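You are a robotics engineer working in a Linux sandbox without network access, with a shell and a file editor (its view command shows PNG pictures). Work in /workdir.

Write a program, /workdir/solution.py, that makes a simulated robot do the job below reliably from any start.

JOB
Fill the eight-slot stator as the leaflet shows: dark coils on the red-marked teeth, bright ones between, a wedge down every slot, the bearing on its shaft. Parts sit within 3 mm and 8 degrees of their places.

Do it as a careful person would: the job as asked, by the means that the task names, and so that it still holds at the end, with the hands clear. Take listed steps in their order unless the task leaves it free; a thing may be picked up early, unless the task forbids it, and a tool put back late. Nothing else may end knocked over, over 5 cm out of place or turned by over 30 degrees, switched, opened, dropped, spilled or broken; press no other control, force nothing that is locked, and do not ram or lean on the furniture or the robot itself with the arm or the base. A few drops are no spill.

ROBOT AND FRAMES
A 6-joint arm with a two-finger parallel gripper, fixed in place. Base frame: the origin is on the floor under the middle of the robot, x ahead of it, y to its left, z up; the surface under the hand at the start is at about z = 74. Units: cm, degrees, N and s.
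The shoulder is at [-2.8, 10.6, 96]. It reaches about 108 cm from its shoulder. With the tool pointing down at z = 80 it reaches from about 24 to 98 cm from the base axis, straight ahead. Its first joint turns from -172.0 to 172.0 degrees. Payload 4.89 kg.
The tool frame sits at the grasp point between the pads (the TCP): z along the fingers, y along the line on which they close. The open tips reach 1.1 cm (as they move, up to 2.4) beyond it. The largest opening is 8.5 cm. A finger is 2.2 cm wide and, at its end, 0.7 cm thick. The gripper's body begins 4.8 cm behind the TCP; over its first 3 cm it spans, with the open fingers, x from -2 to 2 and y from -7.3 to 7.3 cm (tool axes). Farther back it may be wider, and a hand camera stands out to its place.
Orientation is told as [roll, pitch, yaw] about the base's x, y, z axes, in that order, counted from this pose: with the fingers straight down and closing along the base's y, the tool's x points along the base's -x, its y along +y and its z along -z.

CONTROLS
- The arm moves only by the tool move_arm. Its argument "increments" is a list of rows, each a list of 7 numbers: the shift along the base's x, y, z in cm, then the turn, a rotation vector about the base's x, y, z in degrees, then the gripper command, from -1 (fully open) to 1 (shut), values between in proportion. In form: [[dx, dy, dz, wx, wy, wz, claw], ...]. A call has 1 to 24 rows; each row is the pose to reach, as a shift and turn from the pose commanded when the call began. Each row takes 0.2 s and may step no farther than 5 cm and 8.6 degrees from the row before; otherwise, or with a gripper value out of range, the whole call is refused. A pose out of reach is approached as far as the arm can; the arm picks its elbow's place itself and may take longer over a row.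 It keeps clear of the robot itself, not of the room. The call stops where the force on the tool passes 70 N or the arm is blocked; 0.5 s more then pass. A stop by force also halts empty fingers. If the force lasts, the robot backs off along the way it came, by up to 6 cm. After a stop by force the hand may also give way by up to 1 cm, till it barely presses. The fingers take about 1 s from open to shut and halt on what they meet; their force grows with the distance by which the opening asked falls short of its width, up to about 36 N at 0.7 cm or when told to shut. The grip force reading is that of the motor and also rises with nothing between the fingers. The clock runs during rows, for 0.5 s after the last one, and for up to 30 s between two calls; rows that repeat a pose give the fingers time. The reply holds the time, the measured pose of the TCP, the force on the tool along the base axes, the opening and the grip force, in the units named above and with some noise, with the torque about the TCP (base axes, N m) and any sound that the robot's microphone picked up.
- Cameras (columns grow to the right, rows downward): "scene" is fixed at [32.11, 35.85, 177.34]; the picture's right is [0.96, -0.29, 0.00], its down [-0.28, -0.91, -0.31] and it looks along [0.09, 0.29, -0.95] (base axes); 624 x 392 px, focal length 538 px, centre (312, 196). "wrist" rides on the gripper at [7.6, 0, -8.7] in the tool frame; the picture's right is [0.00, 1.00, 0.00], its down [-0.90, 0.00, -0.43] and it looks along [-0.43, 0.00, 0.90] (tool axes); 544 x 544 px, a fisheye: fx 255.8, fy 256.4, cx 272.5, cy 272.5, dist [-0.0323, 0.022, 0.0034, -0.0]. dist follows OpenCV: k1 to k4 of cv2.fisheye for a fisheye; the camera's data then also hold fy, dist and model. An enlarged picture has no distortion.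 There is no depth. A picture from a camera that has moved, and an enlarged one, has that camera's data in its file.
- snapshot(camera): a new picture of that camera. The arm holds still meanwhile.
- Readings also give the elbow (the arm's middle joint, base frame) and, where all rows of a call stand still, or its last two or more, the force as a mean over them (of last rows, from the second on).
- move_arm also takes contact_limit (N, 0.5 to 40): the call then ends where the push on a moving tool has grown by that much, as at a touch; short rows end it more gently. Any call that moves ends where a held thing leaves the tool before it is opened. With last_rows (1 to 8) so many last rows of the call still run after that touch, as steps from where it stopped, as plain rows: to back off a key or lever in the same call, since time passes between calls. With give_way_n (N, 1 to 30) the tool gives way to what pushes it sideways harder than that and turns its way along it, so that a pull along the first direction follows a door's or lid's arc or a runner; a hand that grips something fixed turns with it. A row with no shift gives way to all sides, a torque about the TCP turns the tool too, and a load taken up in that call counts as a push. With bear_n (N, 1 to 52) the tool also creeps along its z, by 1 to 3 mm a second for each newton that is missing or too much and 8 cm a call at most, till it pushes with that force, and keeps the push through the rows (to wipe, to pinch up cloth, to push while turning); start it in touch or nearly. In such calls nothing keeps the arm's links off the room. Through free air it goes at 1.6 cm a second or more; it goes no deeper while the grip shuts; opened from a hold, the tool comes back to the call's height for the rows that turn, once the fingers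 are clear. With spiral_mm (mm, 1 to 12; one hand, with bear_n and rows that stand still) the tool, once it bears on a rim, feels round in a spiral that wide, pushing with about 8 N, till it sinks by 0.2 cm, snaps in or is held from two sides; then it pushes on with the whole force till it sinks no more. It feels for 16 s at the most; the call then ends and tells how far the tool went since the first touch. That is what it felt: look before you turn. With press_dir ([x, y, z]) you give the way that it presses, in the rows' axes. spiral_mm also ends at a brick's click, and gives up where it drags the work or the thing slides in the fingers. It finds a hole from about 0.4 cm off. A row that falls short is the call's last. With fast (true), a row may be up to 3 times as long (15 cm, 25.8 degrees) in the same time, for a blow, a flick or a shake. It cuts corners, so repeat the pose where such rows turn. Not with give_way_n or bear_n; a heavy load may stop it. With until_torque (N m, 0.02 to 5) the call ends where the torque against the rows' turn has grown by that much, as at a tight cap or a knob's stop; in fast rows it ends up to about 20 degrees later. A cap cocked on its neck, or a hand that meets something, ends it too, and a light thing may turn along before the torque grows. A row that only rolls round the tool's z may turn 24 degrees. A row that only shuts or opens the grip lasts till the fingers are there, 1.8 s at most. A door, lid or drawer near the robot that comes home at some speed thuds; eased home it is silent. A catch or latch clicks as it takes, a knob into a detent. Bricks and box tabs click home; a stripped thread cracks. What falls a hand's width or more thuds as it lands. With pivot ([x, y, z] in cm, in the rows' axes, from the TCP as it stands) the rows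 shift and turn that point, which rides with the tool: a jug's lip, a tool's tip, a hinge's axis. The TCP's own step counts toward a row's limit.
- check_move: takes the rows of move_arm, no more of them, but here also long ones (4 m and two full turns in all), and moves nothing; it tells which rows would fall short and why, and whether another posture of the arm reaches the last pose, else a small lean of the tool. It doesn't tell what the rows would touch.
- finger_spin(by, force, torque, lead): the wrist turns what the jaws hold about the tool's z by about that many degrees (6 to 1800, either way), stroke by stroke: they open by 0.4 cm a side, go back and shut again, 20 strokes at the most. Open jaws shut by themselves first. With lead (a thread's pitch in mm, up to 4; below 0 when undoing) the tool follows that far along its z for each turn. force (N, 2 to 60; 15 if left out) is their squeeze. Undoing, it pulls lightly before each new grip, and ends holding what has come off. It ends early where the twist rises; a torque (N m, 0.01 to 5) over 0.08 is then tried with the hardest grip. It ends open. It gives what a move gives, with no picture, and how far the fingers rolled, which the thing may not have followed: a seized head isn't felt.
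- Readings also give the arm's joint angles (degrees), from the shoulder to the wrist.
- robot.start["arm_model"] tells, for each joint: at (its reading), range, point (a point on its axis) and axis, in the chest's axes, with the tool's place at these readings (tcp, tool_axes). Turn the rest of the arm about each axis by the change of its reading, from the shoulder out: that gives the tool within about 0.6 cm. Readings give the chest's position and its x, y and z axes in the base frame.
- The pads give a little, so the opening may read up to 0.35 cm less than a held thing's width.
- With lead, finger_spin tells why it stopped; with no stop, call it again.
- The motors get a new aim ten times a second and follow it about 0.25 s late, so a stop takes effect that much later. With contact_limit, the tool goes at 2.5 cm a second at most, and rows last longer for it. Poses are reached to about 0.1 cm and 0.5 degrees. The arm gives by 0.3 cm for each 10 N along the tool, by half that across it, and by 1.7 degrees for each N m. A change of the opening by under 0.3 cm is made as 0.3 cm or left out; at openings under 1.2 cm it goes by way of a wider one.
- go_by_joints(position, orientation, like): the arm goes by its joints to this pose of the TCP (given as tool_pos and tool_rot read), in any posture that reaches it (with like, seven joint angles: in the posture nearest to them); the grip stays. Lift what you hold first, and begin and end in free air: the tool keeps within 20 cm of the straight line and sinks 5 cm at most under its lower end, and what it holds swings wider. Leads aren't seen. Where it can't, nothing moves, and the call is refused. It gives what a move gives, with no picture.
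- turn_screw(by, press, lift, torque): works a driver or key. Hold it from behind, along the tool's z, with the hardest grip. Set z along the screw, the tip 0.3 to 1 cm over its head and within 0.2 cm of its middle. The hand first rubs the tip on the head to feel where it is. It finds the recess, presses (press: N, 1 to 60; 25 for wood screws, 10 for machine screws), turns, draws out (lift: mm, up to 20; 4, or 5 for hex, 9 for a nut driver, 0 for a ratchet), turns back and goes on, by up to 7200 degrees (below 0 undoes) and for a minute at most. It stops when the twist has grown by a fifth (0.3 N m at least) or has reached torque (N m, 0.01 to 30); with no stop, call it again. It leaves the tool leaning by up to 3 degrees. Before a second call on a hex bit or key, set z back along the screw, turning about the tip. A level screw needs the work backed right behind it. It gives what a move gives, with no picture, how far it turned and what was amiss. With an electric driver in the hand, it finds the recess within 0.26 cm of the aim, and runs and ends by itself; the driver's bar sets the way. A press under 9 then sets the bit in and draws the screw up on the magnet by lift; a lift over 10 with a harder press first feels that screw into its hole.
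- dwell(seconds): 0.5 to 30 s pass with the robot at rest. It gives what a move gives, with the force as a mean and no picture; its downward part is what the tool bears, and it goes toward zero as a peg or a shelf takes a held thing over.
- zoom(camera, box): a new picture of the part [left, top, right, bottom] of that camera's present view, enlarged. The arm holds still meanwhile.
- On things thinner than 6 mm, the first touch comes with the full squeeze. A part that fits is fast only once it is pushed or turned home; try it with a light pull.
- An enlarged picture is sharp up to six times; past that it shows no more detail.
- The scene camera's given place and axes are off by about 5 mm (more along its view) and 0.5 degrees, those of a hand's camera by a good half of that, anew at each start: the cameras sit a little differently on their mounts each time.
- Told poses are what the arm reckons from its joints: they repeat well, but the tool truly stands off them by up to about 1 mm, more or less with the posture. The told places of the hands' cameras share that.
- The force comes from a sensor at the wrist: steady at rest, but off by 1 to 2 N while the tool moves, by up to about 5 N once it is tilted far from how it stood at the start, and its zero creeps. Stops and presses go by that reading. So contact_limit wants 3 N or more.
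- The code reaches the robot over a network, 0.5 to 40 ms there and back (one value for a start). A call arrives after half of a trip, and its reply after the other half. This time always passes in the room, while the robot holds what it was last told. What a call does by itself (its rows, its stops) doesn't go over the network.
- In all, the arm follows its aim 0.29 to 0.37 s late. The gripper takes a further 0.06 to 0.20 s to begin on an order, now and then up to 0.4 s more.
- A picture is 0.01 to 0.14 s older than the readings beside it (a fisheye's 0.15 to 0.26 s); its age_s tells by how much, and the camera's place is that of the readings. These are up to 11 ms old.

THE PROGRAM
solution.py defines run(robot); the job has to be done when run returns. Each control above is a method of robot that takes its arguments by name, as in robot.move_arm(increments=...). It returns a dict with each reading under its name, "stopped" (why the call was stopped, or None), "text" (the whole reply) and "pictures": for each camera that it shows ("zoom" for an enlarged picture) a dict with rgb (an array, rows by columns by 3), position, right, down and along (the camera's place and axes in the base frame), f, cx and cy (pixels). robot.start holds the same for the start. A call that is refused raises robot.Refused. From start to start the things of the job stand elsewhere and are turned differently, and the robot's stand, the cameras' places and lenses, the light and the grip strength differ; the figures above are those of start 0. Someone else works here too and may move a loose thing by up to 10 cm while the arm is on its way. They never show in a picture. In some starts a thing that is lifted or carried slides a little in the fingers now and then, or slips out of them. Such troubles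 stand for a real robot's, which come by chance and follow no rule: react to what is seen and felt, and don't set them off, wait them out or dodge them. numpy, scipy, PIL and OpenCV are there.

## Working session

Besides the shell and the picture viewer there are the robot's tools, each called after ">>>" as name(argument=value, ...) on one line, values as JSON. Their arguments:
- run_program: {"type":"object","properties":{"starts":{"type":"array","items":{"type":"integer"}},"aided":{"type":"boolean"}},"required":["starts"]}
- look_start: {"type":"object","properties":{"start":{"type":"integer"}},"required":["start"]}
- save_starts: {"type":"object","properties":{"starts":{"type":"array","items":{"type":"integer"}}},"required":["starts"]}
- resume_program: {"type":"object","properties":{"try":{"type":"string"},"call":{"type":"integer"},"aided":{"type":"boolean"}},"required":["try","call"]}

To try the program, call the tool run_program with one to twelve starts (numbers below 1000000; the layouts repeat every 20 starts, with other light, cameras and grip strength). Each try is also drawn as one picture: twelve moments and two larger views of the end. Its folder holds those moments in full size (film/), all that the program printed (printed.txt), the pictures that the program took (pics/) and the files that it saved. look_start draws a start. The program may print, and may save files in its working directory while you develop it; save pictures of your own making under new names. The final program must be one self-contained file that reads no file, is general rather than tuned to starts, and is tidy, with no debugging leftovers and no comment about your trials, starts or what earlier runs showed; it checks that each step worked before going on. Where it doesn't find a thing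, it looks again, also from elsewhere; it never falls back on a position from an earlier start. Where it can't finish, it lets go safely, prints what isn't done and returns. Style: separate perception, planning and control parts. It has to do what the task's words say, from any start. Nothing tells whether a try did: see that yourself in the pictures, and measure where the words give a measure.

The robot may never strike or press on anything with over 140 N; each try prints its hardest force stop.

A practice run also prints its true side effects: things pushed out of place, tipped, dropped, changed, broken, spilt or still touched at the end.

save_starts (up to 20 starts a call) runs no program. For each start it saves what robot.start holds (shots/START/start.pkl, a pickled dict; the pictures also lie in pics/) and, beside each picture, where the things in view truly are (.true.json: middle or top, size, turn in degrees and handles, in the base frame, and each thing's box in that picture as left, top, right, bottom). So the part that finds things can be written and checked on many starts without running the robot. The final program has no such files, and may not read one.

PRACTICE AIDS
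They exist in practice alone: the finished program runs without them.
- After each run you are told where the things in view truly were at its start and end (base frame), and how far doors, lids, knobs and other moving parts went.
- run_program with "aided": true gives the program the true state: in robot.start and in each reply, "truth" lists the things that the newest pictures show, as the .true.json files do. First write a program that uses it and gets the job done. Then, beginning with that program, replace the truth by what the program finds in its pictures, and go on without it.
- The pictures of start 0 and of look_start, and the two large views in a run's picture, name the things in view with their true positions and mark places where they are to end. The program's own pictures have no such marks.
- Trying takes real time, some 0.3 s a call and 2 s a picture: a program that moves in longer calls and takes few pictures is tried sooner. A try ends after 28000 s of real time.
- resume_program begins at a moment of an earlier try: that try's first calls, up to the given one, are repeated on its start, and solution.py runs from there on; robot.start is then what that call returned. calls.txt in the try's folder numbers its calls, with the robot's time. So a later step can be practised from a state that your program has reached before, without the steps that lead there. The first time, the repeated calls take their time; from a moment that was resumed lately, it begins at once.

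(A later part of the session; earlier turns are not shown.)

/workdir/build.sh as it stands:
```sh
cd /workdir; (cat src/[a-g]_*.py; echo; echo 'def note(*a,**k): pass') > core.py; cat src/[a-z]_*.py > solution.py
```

```bash
cd /workdir; ls runs | tail -3; cat resume.json; ls hook.py; python ev.py 027_start101 552 730 | grep -v -e holdfit -e examine -e plan -e grip | cut -c1-130 | head -70
```

```text
026_start118
026_start119
027_start101
{"try":"026_start101","call":552}
552 stays [-0.02 -0.06 -0.    0.    0.   -0.04] 0.5809295978110244
556 press {'against': 6.2, 'aside': 0.0, 'left': 1.72}
556 enter {'out': 3.14, 'ok': False}
559 held [-0.01  0.    0.01  0.01  0.01  0.07] False
560 stays [-0.01  0.01  0.    0.    0.    0.01] 0.5999553521959624
565 press {'against': 8.8, 'aside': 0.0, 'left': 1.68}
565 enter {'out': 3.12, 'ok': False}
568 held [-0.01  0.    0.01  0.02  0.02  0.05] False
570 refit [ 0.02  0.05 -0.   -0.    0.    0.07] 0.8225604737756016
570 seating tooth 7 [ 0.95  0.06 -0.12  0.18  0.31  1.04] 0.91
572 held [ 0.01  0.01  0.    0.01 -0.69  0.27] False
574 event stopped in row 21: the force on the tool changed by as much as was ask 
574 down {}
580 refit [-0.   -0.01 -0.   -0.    0.    0.03] 0.8325443741295351
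580 seating tooth 1 [ 0.07  0.04 -0.1   0.1  -0.7   0.02] 0.88
580 seating tooth 2 [ 0.08  0.05 -0.1  -0.49 -1.23 -0.62] 0.92
580 seating tooth 8 [ 0.25 -0.   -0.11  0.79  0.43  1.43] 0.89
584 seating tooth 8 [ 0.26 -0.02 -0.16  0.51  1.19  0.99] 0.81
587 event stopped in row 12: the force on the tool changed by as much as was ask 
594 seating tooth 8 [ 0.06 -0.01 -0.15  0.69 -0.17  0.88] 0.79
594 seating tooth 5 [ 0.05 -0.01 -0.11 -0.25 -0.2  -1.37] 0.93
594 seating tooth 3 [ 0.02  0.02 -0.09 -0.53 -0.63  0.1 ] 0.97
594 seating tooth 7 [ 0.96  0.06 -0.12  0.17  0.19  1.07] 0.91
598 seating tooth 7 [ 0.97  0.08 -0.18  0.35  1.37  1.16] 0.88
607 press {'against': 0.36, 'aside': 0.0, 'left': 0.02}
612 press {'against': 6.15, 'aside': 0.0, 'left': 0.49}
612 felt {'out': -0.01, 'met': True}
617 seating tooth 7 [-0.07  0.03 -0.18  0.46  1.98 -0.07] 0.88
617 seating tooth 4 [ 0.04 -0.02 -0.1  -0.16  0.39  0.16] 0.9
617 seating tooth 6 [ 0.79  0.02 -0.1   0.05  0.2   0.58] 0.78
621 seating tooth 6 [ 0.8   0.01 -0.16 -0.34  0.78  0.64] 0.81
630 press {'against': 0.3, 'aside': 0.0, 'left': -0.02}
634 press {'against': 6.6, 'aside': 0.0, 'left': 0.51}
634 felt {'out': 0.01, 'met': True}
639 seating tooth 6 [ 0.    0.01 -0.18  0.22  0.22  0.2 ] 0.77
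648 event stopped in row 4: the force on the tool changed by as much as was aske 
654 held [ 0.02 -0.03 -0.06  0.51 -0.47 -0.1 ] False
656 event stopped in row 21: the force on the tool changed by as much as was ask 
656 down {}
670 held [ 0.    0.    0.02  0.02 -0.16  0.05] False
671 stays [-0.03 -0.04  0.    0.   -0.    0.02] 0.5589300237374975
682 press {'against': 1.9, 'aside': 0.0, 'left': 0.04}
682 enter {'out': 1.46, 'ok': True}
693 press {'against': 0.4, 'aside': 0.0, 'left': -0.07}
698 press {'against': 5.6, 'aside': 0.0, 'left': 0.53}
698 felt {'out': 0.03, 'met': True}
703 seating slot 7 [ 0.01 -0.06 -0.02 -0.28  0.28  0.19] 0.93
715 held [ 0.03  0.01 -0.1  -0.   -0.35 -0.06] False
716 stays [ 0.03 -0.   -0.   -0.    0.    0.14] 0.534191481945592
727 press {'against': 1.2, 'aside': 0.0, 'left': 0.04}
727 enter {'out': 1.34, 'ok': True}ls: cannot access 'hook.py': No such file or directory
```

```bash
cd /workdir; echo '{"try":"026_start107","call":634}' > resume.json; sh build.sh
```

```text
(no output)
```

>>> resume_program(try="026_start107", call=634)

```text
start 107: the program ran to its end; ended at 1971 s after 524 calls; force stops 0; side effects: none; picture: runs/028_start107/film.png
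truly, at the start (base frame, cm): dark running coil middle [16.6, 84.5, 77.4], turned 45.0 degrees; broad bamboo wedge middle [49.9, 51.3, 76.8], turned 45.0 degrees; bright starting coil middle [21.6, 89.4, 77.4], turned 45.0 degrees; broad bamboo wedge middle [53.4, 47.7, 76.8], turned 45.0 degrees; dark running coil middle [25.1, 85.9, 77.4], turned 45.0 degrees; broad bamboo wedge middle [56.9, 44.2, 76.8], turned 45.0 degrees; bright starting coil middle [20.2, 81.0, 77.4], turned 45.0 degrees; broad bamboo wedge middle [60.5, 40.7, 76.8], turned 45.0 degrees; dark running coil middle [23.7, 77.4, 77.4], turned 45.0 degrees; broad bamboo wedge middle [54.8, 56.2, 76.8], turned 45.0 degrees; bright starting coil middle [28.6, 82.4, 77.4], turned 45.0 degrees; broad bamboo wedge middle [58.3, 52.7, 76.8], turned 45.0 degrees; dark running coil middle [32.2, 78.8, 77.4], turned 45.0 degrees; broad bamboo wedge middle [61.9, 49.1, 76.8], turned 45.0 degrees; bright starting coil middle [27.2, 73.9, 77.4], turned 45.0 degrees; broad bamboo wedge middle [65.4, 45.6, 76.8], turned 45.0 degrees
truly, at the end (base frame, cm): dark running coil middle [36.5, 66.6, 82.1], turned 137.0 degrees; broad bamboo wedge middle [44.5, 65.9, 82.8], turned 24.0 degrees; bright starting coil middle [39.8, 59.5, 82.1], turned 92.0 degrees; broad bamboo wedge middle [41.5, 68.8, 82.8], turned 69.0 degrees; dark running coil middle [42.7, 60.9, 82.1], turned 137.0 degrees; broad bamboo wedge middle [37.4, 68.7, 82.8], turned 114.0 degrees; bright starting coil middle [43.8, 63.8, 82.1], turned 2.0 degrees; broad bamboo wedge middle [44.6, 61.8, 82.8], turned -21.0 degrees; dark running coil middle [42.5, 66.7, 82.1], turned 47.0 degrees; broad bamboo wedge middle [34.5, 65.6, 82.8],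 turned -22.0 degrees; bright starting coil middle [35.4, 63.6, 82.1], turned 2.0 degrees; broad bamboo wedge middle [34.6, 61.5, 82.8], turned 24.0 degrees; dark running coil middle [36.7, 60.6, 82.1], turned 47.0 degrees; broad bamboo wedge middle [37.6, 58.6, 82.8], turned 69.0 degrees; bright starting coil middle [39.5, 67.9, 82.1], turned 92.0 degrees; broad bamboo wedge middle [41.8, 58.7, 82.8], turned 115.0 degrees
The stator is filled.
real 1196 [(140, 'lost'), (162, 'held'), (223, 'lost'), (486, 'held'), (579, 'lost'), (712, 'held'), (907, 'lost'), (930, 'held')]
```

```bash
cd /workdir; rm -f resume.json; cp -r src bak/src_v7; python ev.py 028_start107 634 740 | grep -v -e holdfit -e press -e stays | cut -c1-190 | head -40
```

```text
634 examine wedge was [ 58.8  74.2  75.3  39.5   0.3 135.5] found [(array([ 58.8,  74.2,  75.2,  39.8,  -0. , 135.7]), np.float64(0.95))]
634 plan (array([ 57.7,  73. ,  76.8,   0.1, -24. ,  45.7]), 0, None, array([ 31.5,  48.7,  76.4,   0. ,  26.2, 152.2]))
638 grip {'ok': True, 'left': 0.0}
642 held [ 0.05 -0.03  0.01  0.05  0.28  0.08] False
644 event stopped in row 21: the force on the tool changed by as much as was ask 
644 down {}
650 examine wedge was [  31.7   48.6   74.1   90.     0.  -117.8] found [(array([  31.6,   48.6,   74.1,   89.9,    0.2, -117.5]), np.float64(0.92))]
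650 plan (array([ 29.8,  49.6,  76.3,  -0.2,  46. , 152.3]), 0, None, array([ 33.7,  47.5,  77.6,   0. , -43.9, 152.2]))
654 event stopped in row 3: the force on the tool changed by as much as was aske 
656 grip {'ok': True, 'left': -0.02}
660 held [ 0.03 -0.05 -0.08  0.61 -0.62 -0.1 ] False
662 event stopped in row 21: the force on the tool changed by as much as was ask 
662 down {}
668 examine wedge was [  31.7   48.6   75.6    0.     0.  -117.8] found [(array([  30.2,   49.2,   74.1,   90.5,    0.4, -117.5]), np.float64(0.84))]
668 plan (array([ 28.4,  50.1,  76.4,  -0.6,  46. , 152.1]), 0, None, array([ 33.7,  47.5,  77.5,   0. , -44.5, 152.2]))
672 event stopped in row 4: the force on the tool changed by as much as was aske 
674 grip {'ok': True, 'left': -0.11}
678 held [ 0.   -0.06 -0.08  0.72  0.36  0.13] False
680 event stopped in row 21: the force on the tool changed by as much as was ask 
680 down {}
686 examine wedge was [  31.7   48.6   75.6    0.     0.  -117.8] found [(array([33. , 47.8, 74.1, 89.8, -0.2, 62.6]), np.float64(0.94))]
686 plan (array([ 34.8,  46.9,  76.3,   0.3,  46. , -27.1]), 0, None, array([ 29.7,  49.6,  77.6,   0. , -43.8, -27.8]))
690 event stopped in row 3: the force on the tool changed by as much as was aske 
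692 grip {'ok': True, 'left': -0.04}
696 held [ 0.02 -0.05 -0.09  1.13 -0.34 -0.1 ] False
698 event stopped in row 21: the force on the tool changed by as much as was ask 
698 down {}
704 examine wedge was [  31.7   48.6   75.6    0.     0.  -117.8] found [(array([31.6, 48.6, 75.6,  0. ,  0.3, 62.6]), np.float64(0.98))]
704 plan (array([31.6, 48.6, 78.1,  0. ,  0. , 62.6]), 1, 'slot 2', array([37.4, 68.6, 85.2,  0. , -0.3, 24.2]))
708 grip {'ok': True, 'left': 0.0}
712 held [-0.01 -0.02 -0.04  0.05 -0.64 -0.04] True
724 enter {'out': 1.41, 'ok': True}
740 felt {'out': 0.02, 'met': True}
```

>>> run_program(starts=[122,125,128,130,131,134,135,137,139,141,147,152], aided=false)

```text
start 122: the program ran to its end; ended at 1522 s after 1046 calls; force stops 0; side effects: none; picture: runs/029_start122/film.png
truly, at the start (base frame, cm): dark running coil middle [20.2, 88.0, 77.4], turned 45.0 degrees; broad bamboo wedge middle [53.4, 54.8, 76.8], turned 45.0 degrees; bright starting coil middle [25.1, 93.0, 77.4], turned 45.0 degrees; broad bamboo wedge middle [56.9, 51.3, 76.8], turned 45.0 degrees; dark running coil middle [28.6, 89.4, 77.4], turned 45.0 degrees; broad bamboo wedge middle [60.5, 47.7, 76.8], turned 45.0 degrees; bright starting coil middle [23.7, 84.5, 77.4], turned 45.0 degrees; broad bamboo wedge middle [64.0, 44.2, 76.8], turned 45.0 degrees; dark running coil middle [27.2, 81.0, 77.4], turned 45.0 degrees; broad bamboo wedge middle [58.3, 59.7, 76.8], turned 45.0 degrees; bright starting coil middle [32.2, 85.9, 77.4], turned 45.0 degrees; broad bamboo wedge middle [61.9, 56.2, 76.8], turned 45.0 degrees; dark running coil middle [35.7, 82.4, 77.4], turned 45.0 degrees; broad bamboo wedge middle [65.4, 52.7, 76.8], turned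 45.0 degrees; bright starting coil middle [30.8, 77.4, 77.4], turned 45.0 degrees; broad bamboo wedge middle [68.9, 49.1, 76.8], turned 45.0 degrees
truly, at the end (base frame, cm): dark running coil middle [40.1, 70.1, 82.1], turned -44.0 degrees; broad bamboo wedge middle [41.0, 72.2, 82.8], turned 113.0 degrees; bright starting coil middle [43.3, 63.0, 82.1], turned 91.0 degrees; broad bamboo wedge middle [45.2, 72.3, 82.8], turned 69.0 degrees; dark running coil middle [46.2, 64.3, 82.1], turned 136.0 degrees; broad bamboo wedge middle [48.1, 69.3, 82.8], turned -157.0 degrees; bright starting coil middle [47.3, 67.2, 82.1], turned 1.0 degrees; broad bamboo wedge middle [48.2, 65.2, 82.8], turned -22.0 degrees; dark running coil middle [46.1, 70.1, 82.1], turned 46.0 degrees; broad bamboo wedge middle [38.1, 65.0, 82.8], turned 23.0 degrees; bright starting coil middle [38.9, 67.1, 82.1], turned 1.0 degrees; broad bamboo wedge middle [41.2, 62.1, 82.8], turned 68.0 degrees; dark running coil middle [40.2, 64.2, 82.1], turned 46.0 degrees; broad bamboo wedge middle [38.1, 69.2, 82.8], turned 159.0 degrees; bright starting coil middle [43.1, 71.4, 82.1], turned 91.0 degrees; broad bamboo wedge middle [45.3, 62.2, 82.8], turned 113.0 degrees
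The stator is filled.
real 1819 [(170, 'lost'), (206, 'lost'), (224, 'lost'), (246, 'held'), (351, 'lost'), (390, 'lost'), (626, 'lost'), (665, 'held')]

start 125: the program ran to its end; ended at 1052 s after 613 calls; force stops 0; side effects: none; picture: runs/029_start125/film.png
truly, at the start (base frame, cm): dark running coil middle [56.5, 53.0, 77.4], turned 0.0 degrees; broad bamboo wedge middle [56.5, 6.0, 76.8], turned 0.0 degrees; bright starting coil middle [63.5, 53.0, 77.4], turned 0.0 degrees; broad bamboo wedge middle [56.5, 1.0, 76.8], turned 0.0 degrees; dark running coil middle [63.5, 48.0, 77.4], turned 0.0 degrees; broad bamboo wedge middle [56.5, -4.0, 76.8], turned 0.0 degrees; bright starting coil middle [56.5, 48.0, 77.4], turned 0.0 degrees; broad bamboo wedge middle [56.5, -9.0, 76.8], turned 0.0 degrees; dark running coil middle [56.5, 43.0, 77.4], turned 0.0 degrees; broad bamboo wedge middle [63.5, 6.0, 76.8], turned 0.0 degrees; bright starting coil middle [63.5, 43.0, 77.4], turned 0.0 degrees; broad bamboo wedge middle [63.5, 1.0, 76.8], turned 0.0 degrees; dark running coil middle [63.5, 38.0, 77.4], turned 0.0 degrees; broad bamboo wedge middle [63.5, -4.0, 76.8], turned 0.0 degrees; bright starting coil middle [56.5, 38.0, 77.4], turned 0.0 degrees; broad bamboo wedge middle [63.5, -9.0, 76.8], turned 0.0 degrees
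truly, at the end (base frame, cm): dark running coil middle [57.7, 27.8, 82.1], turned 93.0 degrees; broad bamboo wedge middle [56.5, 6.0, 76.8], turned 0.0 degrees; bright starting coil middle [63.5, 53.0, 77.4], turned 0.0 degrees; broad bamboo wedge middle [56.5, 1.0, 76.8], turned 0.0 degrees; dark running coil middle [57.8, 26.2, 82.1], turned 93.0 degrees; broad bamboo wedge middle [56.5, -4.0, 76.8], turned 0.0 degrees; bright starting coil middle [56.5, 48.0, 77.4], turned 0.0 degrees; broad bamboo wedge middle [56.5, -9.0, 76.8], turned 0.0 degrees; dark running coil middle [62.2, 22.2, 82.1], turned 3.0 degrees; broad bamboo wedge middle [63.5, 6.0, 76.8], turned 0.0 degrees; bright starting coil middle [63.5, 43.0, 77.4], turned 0.0 degrees; broad bamboo wedge middle [63.5, 1.0, 76.8], turned 0.0 degrees; dark running coil middle [53.8, 21.7, 82.1], turned 3.0 degrees; broad bamboo wedge middle [63.5, -4.0, 76.8], turned 0.0 degrees; bright starting coil middle [56.5, 38.0, 77.4], turned 0.0 degrees; broad bamboo wedge middle [63.5, -9.0, 76.8], turned 0.0 degrees
Stopped: no further dark coil was found
Not done: dark coil on tooth 3, dark coil on tooth 7, bright coil on tooth 2, bright coil on tooth 8, bright coil on tooth 4, bright coil on tooth 6, wedge on slot 1, wedge on slot 8, wedge on slot 2, wedge on slot 7, wedge on slot 5, wedge on slot 4, wedge on slot 3, wedge on slot 6, bearing on the shaft
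real 1485 [(157, 'held'), (350, 'held'), (512, 'gone')]

start 128: the program ran to its end; ended at 1041 s after 802 calls; force stops 0; side effects: none; picture: runs/029_start128/film.png
truly, at the start (base frame, cm): dark running coil middle [20.2, 81.0, 77.4], turned 45.0 degrees; broad bamboo wedge middle [53.4, 47.7, 76.8], turned 45.0 degrees; bright starting coil middle [25.1, 85.9, 77.4], turned 45.0 degrees; broad bamboo wedge middle [56.9, 44.2, 76.8], turned 45.0 degrees; dark running coil middle [28.6, 82.4, 77.4], turned 45.0 degrees; broad bamboo wedge middle [60.5, 40.7, 76.8], turned 45.0 degrees; bright starting coil middle [23.7, 77.4, 77.4], turned 45.0 degrees; broad bamboo wedge middle [64.0, 37.1, 76.8], turned 45.0 degrees; dark running coil middle [27.2, 73.9, 77.4], turned 45.0 degrees; broad bamboo wedge middle [58.3, 52.7, 76.8], turned 45.0 degrees; bright starting coil middle [32.2, 78.8, 77.4], turned 45.0 degrees; broad bamboo wedge middle [61.9, 49.1, 76.8], turned 45.0 degrees; dark running coil middle [35.7, 75.3, 77.4], turned 45.0 degrees; broad bamboo wedge middle [65.4, 45.6, 76.8], turned 45.0 degrees; bright starting coil middle [30.8, 70.4, 77.4], turned 45.0 degrees; broad bamboo wedge middle [68.9, 42.1, 76.8], turned 45.0 degrees
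truly, at the end (base frame, cm): dark running coil middle [40.3, 63.2, 82.1], turned -46.0 degrees; broad bamboo wedge middle [45.2, 65.1, 82.8], turned 67.0 degrees; bright starting coil middle [43.2, 55.9, 82.1], turned 89.0 degrees; broad bamboo wedge middle [48.3, 62.1, 82.8], turned 22.0 degrees; dark running coil middle [46.2, 57.2, 82.1], turned -46.0 degrees; broad bamboo wedge middle [41.1, 65.2, 82.8], turned 112.0 degrees; bright starting coil middle [47.4, 60.1, 82.1], turned -1.0 degrees; broad bamboo wedge middle [48.2, 57.9, 82.8], turned -23.0 degrees; dark running coil middle [46.2, 63.0, 82.1], turned 44.0 degrees; broad bamboo wedge middle [38.1, 58.1, 82.8], turned 22.0 degrees; bright starting coil middle [39.0, 60.2, 82.1], turned -1.0 degrees; broad bamboo wedge middle [41.0, 55.1, 82.8], turned 67.0 degrees; dark running coil middle [40.2, 57.2, 82.1], turned 44.0 degrees; broad bamboo wedge middle [38.1, 62.2, 82.8], turned 157.0 degrees; bright starting coil middle [43.3, 64.3, 82.1], turned 89.0 degrees; broad bamboo wedge middle [45.2, 55.1, 82.8], turned 112.0 degrees
The stator is filled.
real 1370 []

start 130: the program ran to its end; ended at 1143 s after 880 calls; force stops 0; side effects: none; picture: runs/029_start130/film.png
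truly, at the start (base frame, cm): dark running coil middle [20.2, 73.9, 77.4], turned 45.0 degrees; broad bamboo wedge middle [53.4, 40.7, 76.8], turned 45.0 degrees; bright starting coil middle [25.1, 78.8, 77.4], turned 45.0 degrees; broad bamboo wedge middle [56.9, 37.1, 76.8], turned 45.0 degrees; dark running coil middle [28.6, 75.3, 77.4], turned 45.0 degrees; broad bamboo wedge middle [60.5, 33.6, 76.8], turned 45.0 degrees; bright starting coil middle [23.7, 70.4, 77.4], turned 45.0 degrees; broad bamboo wedge middle [64.0, 30.1, 76.8], turned 45.0 degrees; dark running coil middle [27.2, 66.8, 77.4], turned 45.0 degrees; broad bamboo wedge middle [58.3, 45.6, 76.8], turned 45.0 degrees; bright starting coil middle [32.2, 71.8, 77.4], turned 45.0 degrees; broad bamboo wedge middle [61.9, 42.1, 76.8], turned 45.0 degrees; dark running coil middle [35.7, 68.2, 77.4], turned 45.0 degrees; broad bamboo wedge middle [65.4, 38.5, 76.8], turned 45.0 degrees; bright starting coil middle [30.8, 63.3, 77.4], turned 45.0 degrees; broad bamboo wedge middle [68.9, 35.0, 76.8], turned 45.0 degrees
truly, at the end (base frame, cm): dark running coil middle [39.9, 55.8, 82.1], turned -41.0 degrees; broad bamboo wedge middle [44.9, 58.3, 82.8], turned 72.0 degrees; bright starting coil middle [38.9, 52.8, 82.1], turned 4.0 degrees; broad bamboo wedge middle [48.0, 55.5, 82.8], turned 27.0 degrees; dark running coil middle [46.4, 50.4, 82.1], turned 139.0 degrees; broad bamboo wedge middle [40.7, 57.9, 82.8], turned 117.0 degrees; bright starting coil middle [47.3, 53.3, 82.1], turned 4.0 degrees; broad bamboo wedge middle [48.3, 51.4, 82.8], turned -18.0 degrees; dark running coil middle [45.9, 56.2, 82.1], turned 49.0 degrees; broad bamboo wedge middle [41.4, 47.9, 82.8],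 turned 72.0 degrees; bright starting coil middle [43.5, 48.9, 82.1], turned 94.0 degrees; broad bamboo wedge middle [38.3, 50.7, 82.8], turned 27.0 degrees; dark running coil middle [40.4, 49.8, 82.1], turned 49.0 degrees; broad bamboo wedge middle [38.0, 54.8, 82.8], turned -18.0 degrees; bright starting coil middle [42.9, 57.3, 82.1], turned 94.0 degrees; broad bamboo wedge middle [45.6, 48.2, 82.8], turned 117.0 degrees
The stator is filled.
real 1517 []

start 131: the program ran to its end; ended at 1020 s after 802 calls; force stops 0; side effects: none; picture: runs/029_start131/film.png
truly, at the start (base frame, cm): dark running coil middle [56.5, 53.0, 77.4], turned 0.0 degrees; broad bamboo wedge middle [56.5, 6.0, 76.8], turned 0.0 degrees; bright starting coil middle [63.5, 53.0, 77.4], turned 0.0 degrees; broad bamboo wedge middle [56.5, 1.0, 76.8], turned 0.0 degrees; dark running coil middle [63.5, 48.0, 77.4], turned 0.0 degrees; broad bamboo wedge middle [56.5, -4.0, 76.8], turned 0.0 degrees; bright starting coil middle [56.5, 48.0, 77.4], turned 0.0 degrees; broad bamboo wedge middle [56.5, -9.0, 76.8], turned 0.0 degrees; dark running coil middle [56.5, 43.0, 77.4], turned 0.0 degrees; broad bamboo wedge middle [63.5, 6.0, 76.8], turned 0.0 degrees; bright starting coil middle [63.5, 43.0, 77.4], turned 0.0 degrees; broad bamboo wedge middle [63.5, 1.0, 76.8], turned 0.0 degrees; dark running coil middle [63.5, 38.0, 77.4], turned 0.0 degrees; broad bamboo wedge middle [63.5, -4.0, 76.8], turned 0.0 degrees; bright starting coil middle [56.5, 38.0, 77.4], turned 0.0 degrees; broad bamboo wedge middle [63.5, -9.0, 76.8], turned 0.0 degrees
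truly, at the end (base frame, cm): dark running coil middle [58.0, 26.2, 82.1], turned -90.0 degrees; broad bamboo wedge middle [60.0, 27.0, 82.8], turned 68.0 degrees; bright starting coil middle [55.1, 18.9, 82.1], turned 45.0 degrees; broad bamboo wedge middle [63.0, 24.1, 82.8], turned 23.0 degrees; dark running coil middle [58.1, 17.8, 82.1], turned -90.0 degrees; broad bamboo wedge middle [63.1, 19.9, 82.8], turned -22.0 degrees; bright starting coil middle [61.0, 19.0, 82.1], turned -45.0 degrees; broad bamboo wedge middle [60.1, 17.0, 82.8], turned 113.0 degrees; dark running coil middle [62.2, 22.0, 82.1], turned 0.0 degrees; broad bamboo wedge middle [55.9, 27.0, 82.8], turned -67.0 degrees; bright starting coil middle [55.0, 25.0, 82.1], turned -45.0 degrees; broad bamboo wedge middle [52.9, 24.1, 82.8], turned -22.0 degrees; dark running coil middle [53.8, 21.9, 82.1], turned 0.0 degrees; broad bamboo wedge middle [53.0, 19.9, 82.8], turned 23.0 degrees; bright starting coil middle [60.9, 25.0, 82.1], turned 45.0 degrees; broad bamboo wedge middle [56.0, 16.9, 82.8], turned 68.0 degrees
The stator is filled.
real 1296 []

start 134: the program ran to its end; ended at 1089 s after 830 calls; force stops 0; side effects: none; picture: runs/029_start134/film.png
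truly, at the start (base frame, cm): dark running coil middle [23.7, 77.4, 77.4], turned 45.0 degrees; broad bamboo wedge middle [56.9, 44.2, 76.8], turned 45.0 degrees; bright starting coil middle [28.6, 82.4, 77.4], turned 45.0 degrees; broad bamboo wedge middle [60.5, 40.7, 76.8], turned 45.0 degrees; dark running coil middle [32.2, 78.8, 77.4], turned 45.0 degrees; broad bamboo wedge middle [64.0, 37.1, 76.8], turned 45.0 degrees; bright starting coil middle [27.2, 73.9, 77.4], turned 45.0 degrees; broad bamboo wedge middle [67.5, 33.6, 76.8], turned 45.0 degrees; dark running coil middle [30.8, 70.4, 77.4], turned 45.0 degrees; broad bamboo wedge middle [61.9, 49.1, 76.8], turned 45.0 degrees; bright starting coil middle [35.7, 75.3, 77.4], turned 45.0 degrees; broad bamboo wedge middle [65.4, 45.6, 76.8], turned 45.0 degrees; dark running coil middle [39.2, 71.8, 77.4], turned 45.0 degrees; broad bamboo wedge middle [68.9, 42.1, 76.8], turned 45.0 degrees; bright starting coil middle [34.3, 66.8, 77.4], turned 45.0 degrees; broad bamboo wedge middle [72.5, 38.5, 76.8], turned 45.0 degrees
truly, at the end (base frame, cm): dark running coil middle [43.6, 59.5, 82.1], turned -43.0 degrees; broad bamboo wedge middle [48.6, 61.7, 82.8], turned 70.0 degrees; bright starting coil middle [46.8, 52.4, 82.1], turned 92.0 degrees; broad bamboo wedge middle [51.6, 58.8, 82.8], turned 24.0 degrees; dark running coil middle [49.7, 53.7, 82.1], turned -43.0 degrees; broad bamboo wedge middle [44.4, 61.6, 82.8], turned 114.0 degrees; bright starting coil middle [50.8, 56.6, 82.1], turned 2.0 degrees; broad bamboo wedge middle [51.8, 54.7, 82.8], turned -21.0 degrees; dark running coil middle [49.5, 59.7, 82.1], turned 47.0 degrees; broad bamboo wedge middle [44.7, 51.5, 82.8],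 turned 69.0 degrees; bright starting coil middle [42.4, 56.4, 82.1], turned 2.0 degrees; broad bamboo wedge middle [41.7, 54.4, 82.8], turned 24.0 degrees; dark running coil middle [43.8, 53.5, 82.1], turned 47.0 degrees; broad bamboo wedge middle [41.5, 58.5, 82.8], turned 159.0 degrees; bright starting coil middle [46.6, 60.8, 82.1], turned 92.0 degrees; broad bamboo wedge middle [48.9, 51.6, 82.8], turned 114.0 degrees
The stator is filled.
real 1482 [(439, 'held'), (529, 'held')]

start 135: the program ran to its end; ended at 1030 s after 805 calls; force stops 0; side effects: none; picture: runs/029_start135/film.png
truly, at the start (base frame, cm): dark running coil middle [6.0, 81.0, 77.4], turned 45.0 degrees; broad bamboo wedge middle [39.2, 47.7, 76.8], turned 45.0 degrees; bright starting coil middle [11.0, 85.9, 77.4], turned 45.0 degrees; broad bamboo wedge middle [42.8, 44.2, 76.8], turned 45.0 degrees; dark running coil middle [14.5, 82.4, 77.4], turned 45.0 degrees; broad bamboo wedge middle [46.3, 40.7, 76.8], turned 45.0 degrees; bright starting coil middle [9.5, 77.4, 77.4], turned 45.0 degrees; broad bamboo wedge middle [49.9, 37.1, 76.8], turned 45.0 degrees; dark running coil middle [13.1, 73.9, 77.4], turned 45.0 degrees; broad bamboo wedge middle [44.2, 52.7, 76.8], turned 45.0 degrees; bright starting coil middle [18.0, 78.8, 77.4], turned 45.0 degrees; broad bamboo wedge middle [47.7, 49.1, 76.8], turned 45.0 degrees; dark running coil middle [21.6, 75.3, 77.4], turned 45.0 degrees; broad bamboo wedge middle [51.3, 45.6, 76.8], turned 45.0 degrees; bright starting coil middle [16.6, 70.4, 77.4], turned 45.0 degrees; broad bamboo wedge middle [54.8, 42.1, 76.8], turned 45.0 degrees
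truly, at the end (base frame, cm): dark running coil middle [26.0, 63.0, 82.1], turned -43.0 degrees; broad bamboo wedge middle [34.1, 58.2, 82.8], turned -20.0 degrees; bright starting coil middle [29.2, 55.9, 82.1], turned 92.0 degrees; broad bamboo wedge middle [34.0, 62.4, 82.8], turned 25.0 degrees; dark running coil middle [32.1, 57.3, 82.1], turned -43.0 degrees; broad bamboo wedge middle [30.9, 65.3, 82.8], turned 70.0 degrees; bright starting coil middle [33.3, 60.2, 82.1], turned 2.0 degrees; broad bamboo wedge middle [26.7, 65.1, 82.8], turned 115.0 degrees; dark running coil middle [31.9, 63.2, 82.1], turned 47.0 degrees; broad bamboo wedge middle [31.3, 55.2, 82.8], turned 115.0 degrees; bright starting coil middle [24.8, 59.9, 82.1], turned 2.0 degrees; broad bamboo wedge middle [27.1, 55.1, 82.8], turned 70.0 degrees; dark running coil middle [26.2, 57.0, 82.1], turned 47.0 degrees; broad bamboo wedge middle [24.1, 57.9, 82.8], turned 25.0 degrees; bright starting coil middle [28.9, 64.3, 82.1], turned 92.0 degrees; broad bamboo wedge middle [23.9, 62.1, 82.8], turned 159.0 degrees
The stator is filled.
real 1330 []

start 137: the program ran to its end; ended at 1220 s after 872 calls; force stops 0; side effects: none; picture: runs/029_start137/film.png
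truly, at the start (base frame, cm): dark running coil middle [27.2, 81.0, 77.4], turned 45.0 degrees; broad bamboo wedge middle [60.5, 47.7, 76.8], turned 45.0 degrees; bright starting coil middle [32.2, 85.9, 77.4], turned 45.0 degrees; broad bamboo wedge middle [64.0, 44.2, 76.8], turned 45.0 degrees; dark running coil middle [35.7, 82.4, 77.4], turned 45.0 degrees; broad bamboo wedge middle [67.5, 40.7, 76.8], turned 45.0 degrees; bright starting coil middle [30.8, 77.4, 77.4], turned 45.0 degrees; broad bamboo wedge middle [71.1, 37.1, 76.8], turned 45.0 degrees; dark running coil middle [34.3, 73.9, 77.4], turned 45.0 degrees; broad bamboo wedge middle [65.4, 52.7, 76.8], turned 45.0 degrees; bright starting coil middle [39.2, 78.8, 77.4], turned 45.0 degrees; broad bamboo wedge middle [68.9, 49.1, 76.8], turned 45.0 degrees; dark running coil middle [42.8, 75.3, 77.4], turned 45.0 degrees; broad bamboo wedge middle [72.5, 45.6, 76.8], turned 45.0 degrees; bright starting coil middle [37.8, 70.4, 77.4], turned 45.0 degrees; broad bamboo wedge middle [76.0, 42.1, 76.8], turned 45.0 degrees
truly, at the end (base frame, cm): dark running coil middle [47.3, 63.2, 82.1], turned -46.0 degrees; broad bamboo wedge middle [52.5, 65.1, 82.8], turned 66.0 degrees; bright starting coil middle [46.0, 60.3, 82.1], turned -1.0 degrees; broad bamboo wedge middle [52.2, 55.1, 82.8], turned 111.0 degrees; dark running coil middle [53.1, 57.1, 82.1], turned 134.0 degrees; broad bamboo wedge middle [55.3, 62.1, 82.8], turned 21.0 degrees; bright starting coil middle [54.4, 60.1, 82.1], turned -1.0 degrees; broad bamboo wedge middle [48.3, 65.2, 82.8], turned 111.0 degrees; dark running coil middle [53.3, 63.0, 82.1], turned 44.0 degrees; broad bamboo wedge middle [55.2, 58.0, 82.8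], turned -24.0 degrees; bright starting coil middle [50.1, 55.9, 82.1], turned 89.0 degrees; broad bamboo wedge middle [48.0, 55.2, 82.8], turned 67.0 degrees; dark running coil middle [47.1, 57.3, 82.1], turned 44.0 degrees; broad bamboo wedge middle [45.1, 58.2, 82.8], turned 21.0 degrees; bright starting coil middle [50.3, 64.3, 82.1], turned 89.0 degrees; broad bamboo wedge middle [45.3, 62.3, 82.8], turned 156.0 degrees
The stator is filled.
real 1557 []

start 139: the program ran to its end; ended at 1012 s after 800 calls; force stops 0; side effects: none; picture: runs/029_start139/film.png
truly, at the start (base frame, cm): dark running coil middle [20.2, 81.0, 77.4], turned 45.0 degrees; broad bamboo wedge middle [53.4, 47.7, 76.8], turned 45.0 degrees; bright starting coil middle [25.1, 85.9, 77.4], turned 45.0 degrees; broad bamboo wedge middle [56.9, 44.2, 76.8], turned 45.0 degrees; dark running coil middle [28.6, 82.4, 77.4], turned 45.0 degrees; broad bamboo wedge middle [60.5, 40.7, 76.8], turned 45.0 degrees; bright starting coil middle [23.7, 77.4, 77.4], turned 45.0 degrees; broad bamboo wedge middle [64.0, 37.1, 76.8], turned 45.0 degrees; dark running coil middle [27.2, 73.9, 77.4], turned 45.0 degrees; broad bamboo wedge middle [58.3, 52.7, 76.8], turned 45.0 degrees; bright starting coil middle [32.2, 78.8, 77.4], turned 45.0 degrees; broad bamboo wedge middle [61.9, 49.1, 76.8], turned 45.0 degrees; dark running coil middle [35.7, 75.3, 77.4], turned 45.0 degrees; broad bamboo wedge middle [65.4, 45.6, 76.8], turned 45.0 degrees; bright starting coil middle [30.8, 70.4, 77.4], turned 45.0 degrees; broad bamboo wedge middle [68.9, 42.1, 76.8], turned 45.0 degrees
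truly, at the end (base frame, cm): dark running coil middle [40.0, 62.9, 82.1], turned -44.0 degrees; broad bamboo wedge middle [45.0, 65.2, 82.8], turned 70.0 degrees; bright starting coil middle [43.3, 55.9, 82.1], turned 91.0 degrees; broad bamboo wedge middle [48.1, 62.3, 82.8], turned 25.0 degrees; dark running coil middle [46.1, 57.2, 82.1], turned -44.0 degrees; broad bamboo wedge middle [40.9, 65.0, 82.8], turned 114.0 degrees; bright starting coil middle [47.3, 60.2, 82.1], turned 1.0 degrees; broad bamboo wedge middle [48.2, 58.1, 82.8], turned -20.0 degrees; dark running coil middle [46.1, 63.1, 82.1], turned 46.0 degrees; broad bamboo wedge middle [38.1, 57.9, 82.8], turned 24.0 degrees; bright starting coil middle [38.9, 59.9, 82.1], turned 1.0 degrees; broad bamboo wedge middle [41.1, 55.0, 82.8], turned 69.0 degrees; dark running coil middle [40.3, 57.0, 82.1], turned 46.0 degrees; broad bamboo wedge middle [38.0, 62.1, 82.8], turned 159.0 degrees; bright starting coil middle [43.1, 64.3, 82.1], turned 91.0 degrees; broad bamboo wedge middle [45.4, 55.1, 82.8], turned 115.0 degrees
The stator is filled.
real 1307 []

start 141: the program ran to its end; ended at 1796 s after 1092 calls; force stops 0; side effects: none; picture: runs/029_start141/film.png
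truly, at the start (base frame, cm): dark running coil middle [13.1, 88.0, 77.4], turned 45.0 degrees; broad bamboo wedge middle [46.3, 54.8, 76.8], turned 45.0 degrees; bright starting coil middle [18.0, 93.0, 77.4], turned 45.0 degrees; broad bamboo wedge middle [49.9, 51.3, 76.8], turned 45.0 degrees; dark running coil middle [21.6, 89.4, 77.4], turned 45.0 degrees; broad bamboo wedge middle [53.4, 47.7, 76.8], turned 45.0 degrees; bright starting coil middle [16.6, 84.5, 77.4], turned 45.0 degrees; broad bamboo wedge middle [56.9, 44.2, 76.8], turned 45.0 degrees; dark running coil middle [20.2, 81.0, 77.4], turned 45.0 degrees; broad bamboo wedge middle [51.3, 59.8, 76.8], turned 45.0 degrees; bright starting coil middle [25.1, 85.9, 77.4], turned 45.0 degrees; broad bamboo wedge middle [54.8, 56.2, 76.8], turned 45.0 degrees; dark running coil middle [28.6, 82.4, 77.4], turned 45.0 degrees; broad bamboo wedge middle [58.3, 52.7, 76.8], turned 45.0 degrees; bright starting coil middle [23.7, 77.4, 77.4], turned 45.0 degrees; broad bamboo wedge middle [61.9, 49.1, 76.8], turned 45.0 degrees
truly, at the end (base frame, cm): dark running coil middle [33.1, 70.2, 82.1], turned -45.0 degrees; broad bamboo wedge middle [41.1, 65.1, 82.8], turned -23.0 degrees; bright starting coil middle [36.0, 63.0, 82.1], turned 90.0 degrees; broad bamboo wedge middle [34.0, 72.2, 82.8], turned 112.0 degrees; dark running coil middle [39.0, 64.2, 82.1], turned -45.0 degrees; broad bamboo wedge middle [38.2, 72.2, 82.8], turned 67.0 degrees; bright starting coil middle [40.3, 67.1, 82.1], turned 0.0 degrees; broad bamboo wedge middle [41.1, 69.2, 82.8], turned -158.0 degrees; dark running coil middle [39.1, 70.1, 82.1], turned 45.0 degrees; broad bamboo wedge middle [38.1, 62.2, 82.8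], turned 112.0 degrees; bright starting coil middle [31.8, 67.1, 82.1], turned 0.0 degrees; broad bamboo wedge middle [31.0, 69.3, 82.8], turned -23.0 degrees; dark running coil middle [33.1, 64.2, 82.1], turned 45.0 degrees; broad bamboo wedge middle [31.0, 65.1, 82.8], turned 22.0 degrees; bright starting coil middle [36.0, 71.5, 82.1], turned 90.0 degrees; broad bamboo wedge middle [33.9, 62.1, 82.8], turned 67.0 degrees
The stator is filled.
real 2185 [(215, 'held'), (437, 'lost'), (455, 'lost'), (539, 'lost'), (766, 'lost'), (808, 'lost'), (849, 'held')]

start 147: the program ran to its end; ended at 1422 s after 970 calls; force stops 0; side effects: none; picture: runs/029_start147/film.png
truly, at the start (base frame, cm): dark running coil middle [16.6, 84.5, 77.4], turned 45.0 degrees; broad bamboo wedge middle [49.9, 51.3, 76.8], turned 45.0 degrees; bright starting coil middle [21.6, 89.4, 77.4], turned 45.0 degrees; broad bamboo wedge middle [53.4, 47.7, 76.8], turned 45.0 degrees; dark running coil middle [25.1, 85.9, 77.4], turned 45.0 degrees; broad bamboo wedge middle [56.9, 44.2, 76.8], turned 45.0 degrees; bright starting coil middle [20.2, 81.0, 77.4], turned 45.0 degrees; broad bamboo wedge middle [60.5, 40.7, 76.8], turned 45.0 degrees; dark running coil middle [23.7, 77.4, 77.4], turned 45.0 degrees; broad bamboo wedge middle [54.8, 56.2, 76.8], turned 45.0 degrees; bright starting coil middle [28.6, 82.4, 77.4], turned 45.0 degrees; broad bamboo wedge middle [58.3, 52.7, 76.8], turned 45.0 degrees; dark running coil middle [32.2, 78.8, 77.4], turned 45.0 degrees; broad bamboo wedge middle [61.9, 49.1, 76.8], turned 45.0 degrees; bright starting coil middle [27.2, 73.9, 77.4], turned 45.0 degrees; broad bamboo wedge middle [65.4, 45.6, 76.8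], turned 45.0 degrees
truly, at the end (base frame, cm): dark running coil middle [36.6, 66.6, 82.1], turned -44.0 degrees; broad bamboo wedge middle [44.7, 61.7, 82.8], turned -21.0 degrees; bright starting coil middle [39.8, 59.4, 82.1], turned 91.0 degrees; broad bamboo wedge middle [44.6, 65.9, 82.8], turned -156.0 degrees; dark running coil middle [42.7, 60.8, 82.1], turned -44.0 degrees; broad bamboo wedge middle [41.6, 68.7, 82.8], turned 69.0 degrees; bright starting coil middle [39.6, 67.8, 82.1], turned 91.0 degrees; broad bamboo wedge middle [41.9, 58.7, 82.8], turned 114.0 degrees; dark running coil middle [42.6, 66.6, 82.1], turned 46.0 degrees; broad bamboo wedge middle [37.7, 58.6, 82.8], turned 68.0 degrees; bright starting coil middle [35.4, 63.5, 82.1], turned 1.0 degrees; broad bamboo wedge middle [37.5, 68.7, 82.8], turned 114.0 degrees; dark running coil middle [36.8, 60.6, 82.1], turned 46.0 degrees; broad bamboo wedge middle [34.7, 61.5, 82.8], turned 24.0 degrees; bright starting coil middle [43.8, 63.8, 82.1], turned 1.0 degrees; broad bamboo wedge middle [34.5, 65.6, 82.8], turned 158.0 degrees
The stator is filled.
real 1751 [(346, 'held'), (407, 'held'), (568, 'lost'), (592, 'lost'), (804, 'gone'), (840, 'held')]

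start 152: the program ran to its end; ended at 1024 s after 810 calls; force stops 0; side effects: none; picture: runs/029_start152/film.png
truly, at the start (base frame, cm): dark running coil middle [56.5, 43.0, 77.4], turned 0.0 degrees; broad bamboo wedge middle [56.5, -4.0, 76.8], turned 0.0 degrees; bright starting coil middle [63.5, 43.0, 77.4], turned 0.0 degrees; broad bamboo wedge middle [56.5, -9.0, 76.8], turned 0.0 degrees; dark running coil middle [63.5, 38.0, 77.4], turned 0.0 degrees; broad bamboo wedge middle [56.5, -14.0, 76.8], turned 0.0 degrees; bright starting coil middle [56.5, 38.0, 77.4], turned 0.0 degrees; broad bamboo wedge middle [56.5, -19.0, 76.8], turned 0.0 degrees; dark running coil middle [56.5, 33.0, 77.4], turned 0.0 degrees; broad bamboo wedge middle [63.5, -4.0, 76.8], turned 0.0 degrees; bright starting coil middle [63.5, 33.0, 77.4], turned 0.0 degrees; broad bamboo wedge middle [63.5, -9.0, 76.8], turned 0.0 degrees; dark running coil middle [63.5, 28.0, 77.4], turned 0.0 degrees; broad bamboo wedge middle [63.5, -14.0, 76.8], turned 0.0 degrees; bright starting coil middle [56.5, 28.0, 77.4], turned 0.0 degrees; broad bamboo wedge middle [63.5, -19.0, 76.8], turned 0.0 degrees
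truly, at the end (base frame, cm): dark running coil middle [57.8, 16.2, 82.1], turned -87.0 degrees; broad bamboo wedge middle [62.9, 14.2, 82.8], turned 25.0 degrees; bright starting coil middle [55.1, 8.8, 82.1], turned 49.0 degrees; broad bamboo wedge middle [63.1, 10.1, 82.8], turned -21.0 degrees; dark running coil middle [58.2, 7.8, 82.1], turned -88.0 degrees; broad bamboo wedge middle [59.9, 17.1, 82.8], turned 70.0 degrees; bright starting coil middle [61.1, 9.2, 82.1], turned -43.0 degrees; broad bamboo wedge middle [60.3, 7.1, 82.8], turned 115.0 degrees; dark running coil middle [62.2, 12.1, 82.1], turned 2.0 degrees; broad bamboo wedge middle [52.9, 13.9, 82.8], turned -20.0 degrees; bright starting coil middle [54.8, 14.9, 82.1], turned -43.0 degrees; broad bamboo wedge middle [53.1, 9.7, 82.8], turned 25.0 degrees; dark running coil middle [53.7, 11.8, 82.1], turned 3.0 degrees; broad bamboo wedge middle [55.7, 16.9, 82.8], turned 115.0 degrees; bright starting coil middle [60.9, 15.1, 82.1], turned 47.0 degrees; broad bamboo wedge middle [56.1, 6.9, 82.8], turned 70.0 degrees
The stator is filled.
real 1347 [(437, 'held'), (617, 'held'), (661, 'held')]
```

```bash
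cd /workdir; python ev.py 029_start125 27 400 | grep -v -e holdfit -e press -e grip | cut -c1-175 | head -70
```

```text
30 examine dark coil was [56.8 43.2 76.6 -0.1  0.   0.3] found [(array([56.5, 43.2, 77.4,  0.3, -0.1,  1.8]), np.float64(0.64))]
30 plan (array([56.5, 43.2, 79.3,  0.3,  0. ,  1.8]), 1, 'tooth 1', array([62.2, 22.2, 84.2,  0. ,  0.1,  1.7]))
38 held [-0.01  0.14 -0.05 -0.41  0.68  0.63] False
39 stays [ 0.01 -0.11 -0.    0.   -0.   -0.03] 0.94783712861864
49 enter {'out': 1.54, 'ok': True}
67 felt {'out': -0.13, 'met': True}
72 seating tooth 1 [-0.04 -0.07 -0.17  1.35 -1.28 -0.31] 0.37
76 seating tooth 1 [ 0.1  -0.09 -0.05  0.66 -0.76 -0.67] 0.49
80 examine dark coil was [63.8 38.5 77.2  0.  -0.1  1.9] found [(array([63.5, 38.2, 77.2,  0.2,  0.2, -0.1]), np.float64(0.69))]
80 plan (array([63.5, 38.2, 79.2,  0.2,  0. , -0.1]), 1, 'tooth 5', array([53.8, 21.8, 84.2,  0. , -0.2,  1.7]))
88 held [ 0.02  0.14  0.12 -0.46 -0.07  0.55] False
89 stays [ 0.07  0.17  0.    0.   -0.   -0.01] 0.07830604583397667
91 refit [-0.06  0.04  0.    0.    0.   -0.34] 1.0
93 held [-0.05  0.01 -0.16  0.39 -0.61  0.44] False
94 stays [-0.05  0.32  0.    0.    0.    0.72] 0.11743273512543609
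98 enter {'out': 2.81, 'ok': False}
101 held [ 0.02 -0.   -0.03  0.11  0.16  0.24] False
102 stays [-0.    0.27 -0.    0.   -0.    1.02] 0.0972103272605517
104 refit [ 0.12 -0.03  0.   -0.    0.   -0.32] 0.9901013075970801
106 held [ 0.01  0.   -0.01  0.02  0.2   0.18] False
107 stays [ 0.04  0.28  0.    0.   -0.    0.42] 0.08391899381675187
111 enter {'out': 2.91, 'ok': False}
114 held [ 0.    0.   -0.    0.07  0.06  0.18] False
116 refit [-0.02  0.03  0.    0.    0.   -0.1 ] 1.0000000000000002
118 held [ 0.   -0.    0.    0.01  0.02  0.01] False
119 stays [-0.09  0.31 -0.    0.   -0.    0.36] 0.07219119796895665
123 enter {'out': 2.89, 'ok': False}
126 held [-0.    0.    0.    0.02 -0.06  0.05] False
127 stays [ 0.05  0.16  0.    0.   -0.   -0.05] 0.04784591632372903
129 refit [-0.   -0.01  0.   -0.    0.    0.01] 0.9999999999999999
131 held [-0.03  0.   -0.11  0.06 -0.23  0.01] False
132 stays [ 0.17  0.13  0.   -0.    0.   -0.04] 0.09773312302571237
136 enter {'out': 2.91, 'ok': False}
139 held [ 0.01 -0.   -0.02  0.    0.18 -0.01] False
140 stays [ 0.15  0.11  0.   -0.   -0.    0.64] 0.07848916570203823
142 refit [ 0.    0.    0.    0.   -0.   -0.03] 0.9999999999999998
144 held [-0.02  0.01 -0.18  0.07 -0.41 -0.12] False
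145 stays [ 0.11  0.14  0.    0.   -0.    0.06] 0.07341379909637533
149 enter {'out': 2.94, 'ok': False}
152 held [ 0.02 -0.   -0.04 -0.03  0.16  0.09] False
153 stays [-0.12  0.01 -0.   -0.   -0.   -1.17] 0.07480440867294504
155 refit [ 0.01  0.01  0.   -0.    0.    0.02] 0.9802149464098657
157 held [ 0.02  0.   -0.42  0.11  0.86  0.03] True
158 stays [ 0.02  0.04  0.    0.   -0.   -0.74] 0.06974785101714012
162 enter {'out': 2.87, 'ok': False}
165 held [-0.01 -0.    0.01 -0.07 -0.32 -0.01] False
166 stays [ 0.02  0.23  0.    0.   -0.    0.92] 0.09699254364360725
168 refit [-0.02 -0.02  0.   -0.   -0.    0.43] 1.0000000000000002
170 held [-0.    0.    0.    0.04  0.16 -0.03] False
171 stays [-0.03  0.11 -0.    0.    0.   -0.24] 0.0554418405975871
181 enter {'out': 1.4, 'ok': True}
196 felt {'out': 0.03, 'met': True}
201 seating tooth 5 [-0.02 -0.   -0.05 -0.84 -1.09  1.47] 0.5
205 examine dark coil was [63.5 48.6 77.3  0.1 -0.1  3.3] found [(array([63.6, 48.2, 77.3,  0. , -0.2,  1.2]), np.float64(0.67))]
205 plan (array([63.6, 48.2, 79.3, -0.2, -0. , 91.2]), 0, None, array([ 42.4,  15.4,  78.2,   0. ,   0. , 112.9]))
213 held [-0.14 -0.09  0.05 -0.39  0.17  0.31] False
216 event stopped in row 3: the force on the tool changed by as much as was aske 
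216 down {}
222 examine dark coil was [  42.4   15.4   76.2    0.     0.  -157.1] found [(array([42.5, 15.6, 76.1,  0.4,  0.2, 23.8]), np.float64(0.76))]
222 plan (array([42.5, 15.6, 78.1,  0.4, -0. , 23.8]), 1, 'tooth 3', array([58. , 26.1, 84.2,  0. , -0.2, 91.4]))
230 held [ 0.03  0.14  0.02 -0.37 -0.87  0.52] False
231 stays [ 0.1   0.03 -0.   -0.    0.    1.38] 0.8362940096258512
241 enter {'out': 1.5, 'ok': True}
258 felt {'out': -0.0, 'met': True}
263 seating tooth 3 [-0.02 -0.12 -0.09  1.63 -0.1  -0.04] 0.43
267 seating tooth 3 [ 0.22 -0.09 -0.09  0.8  -1.61 -0.11] 0.44
271 search []
275 search []
279 search []
283 search [([56.0, 53.0, 77.0, -0.0, -0.0, 0.0], np.float64(0.52))]
```

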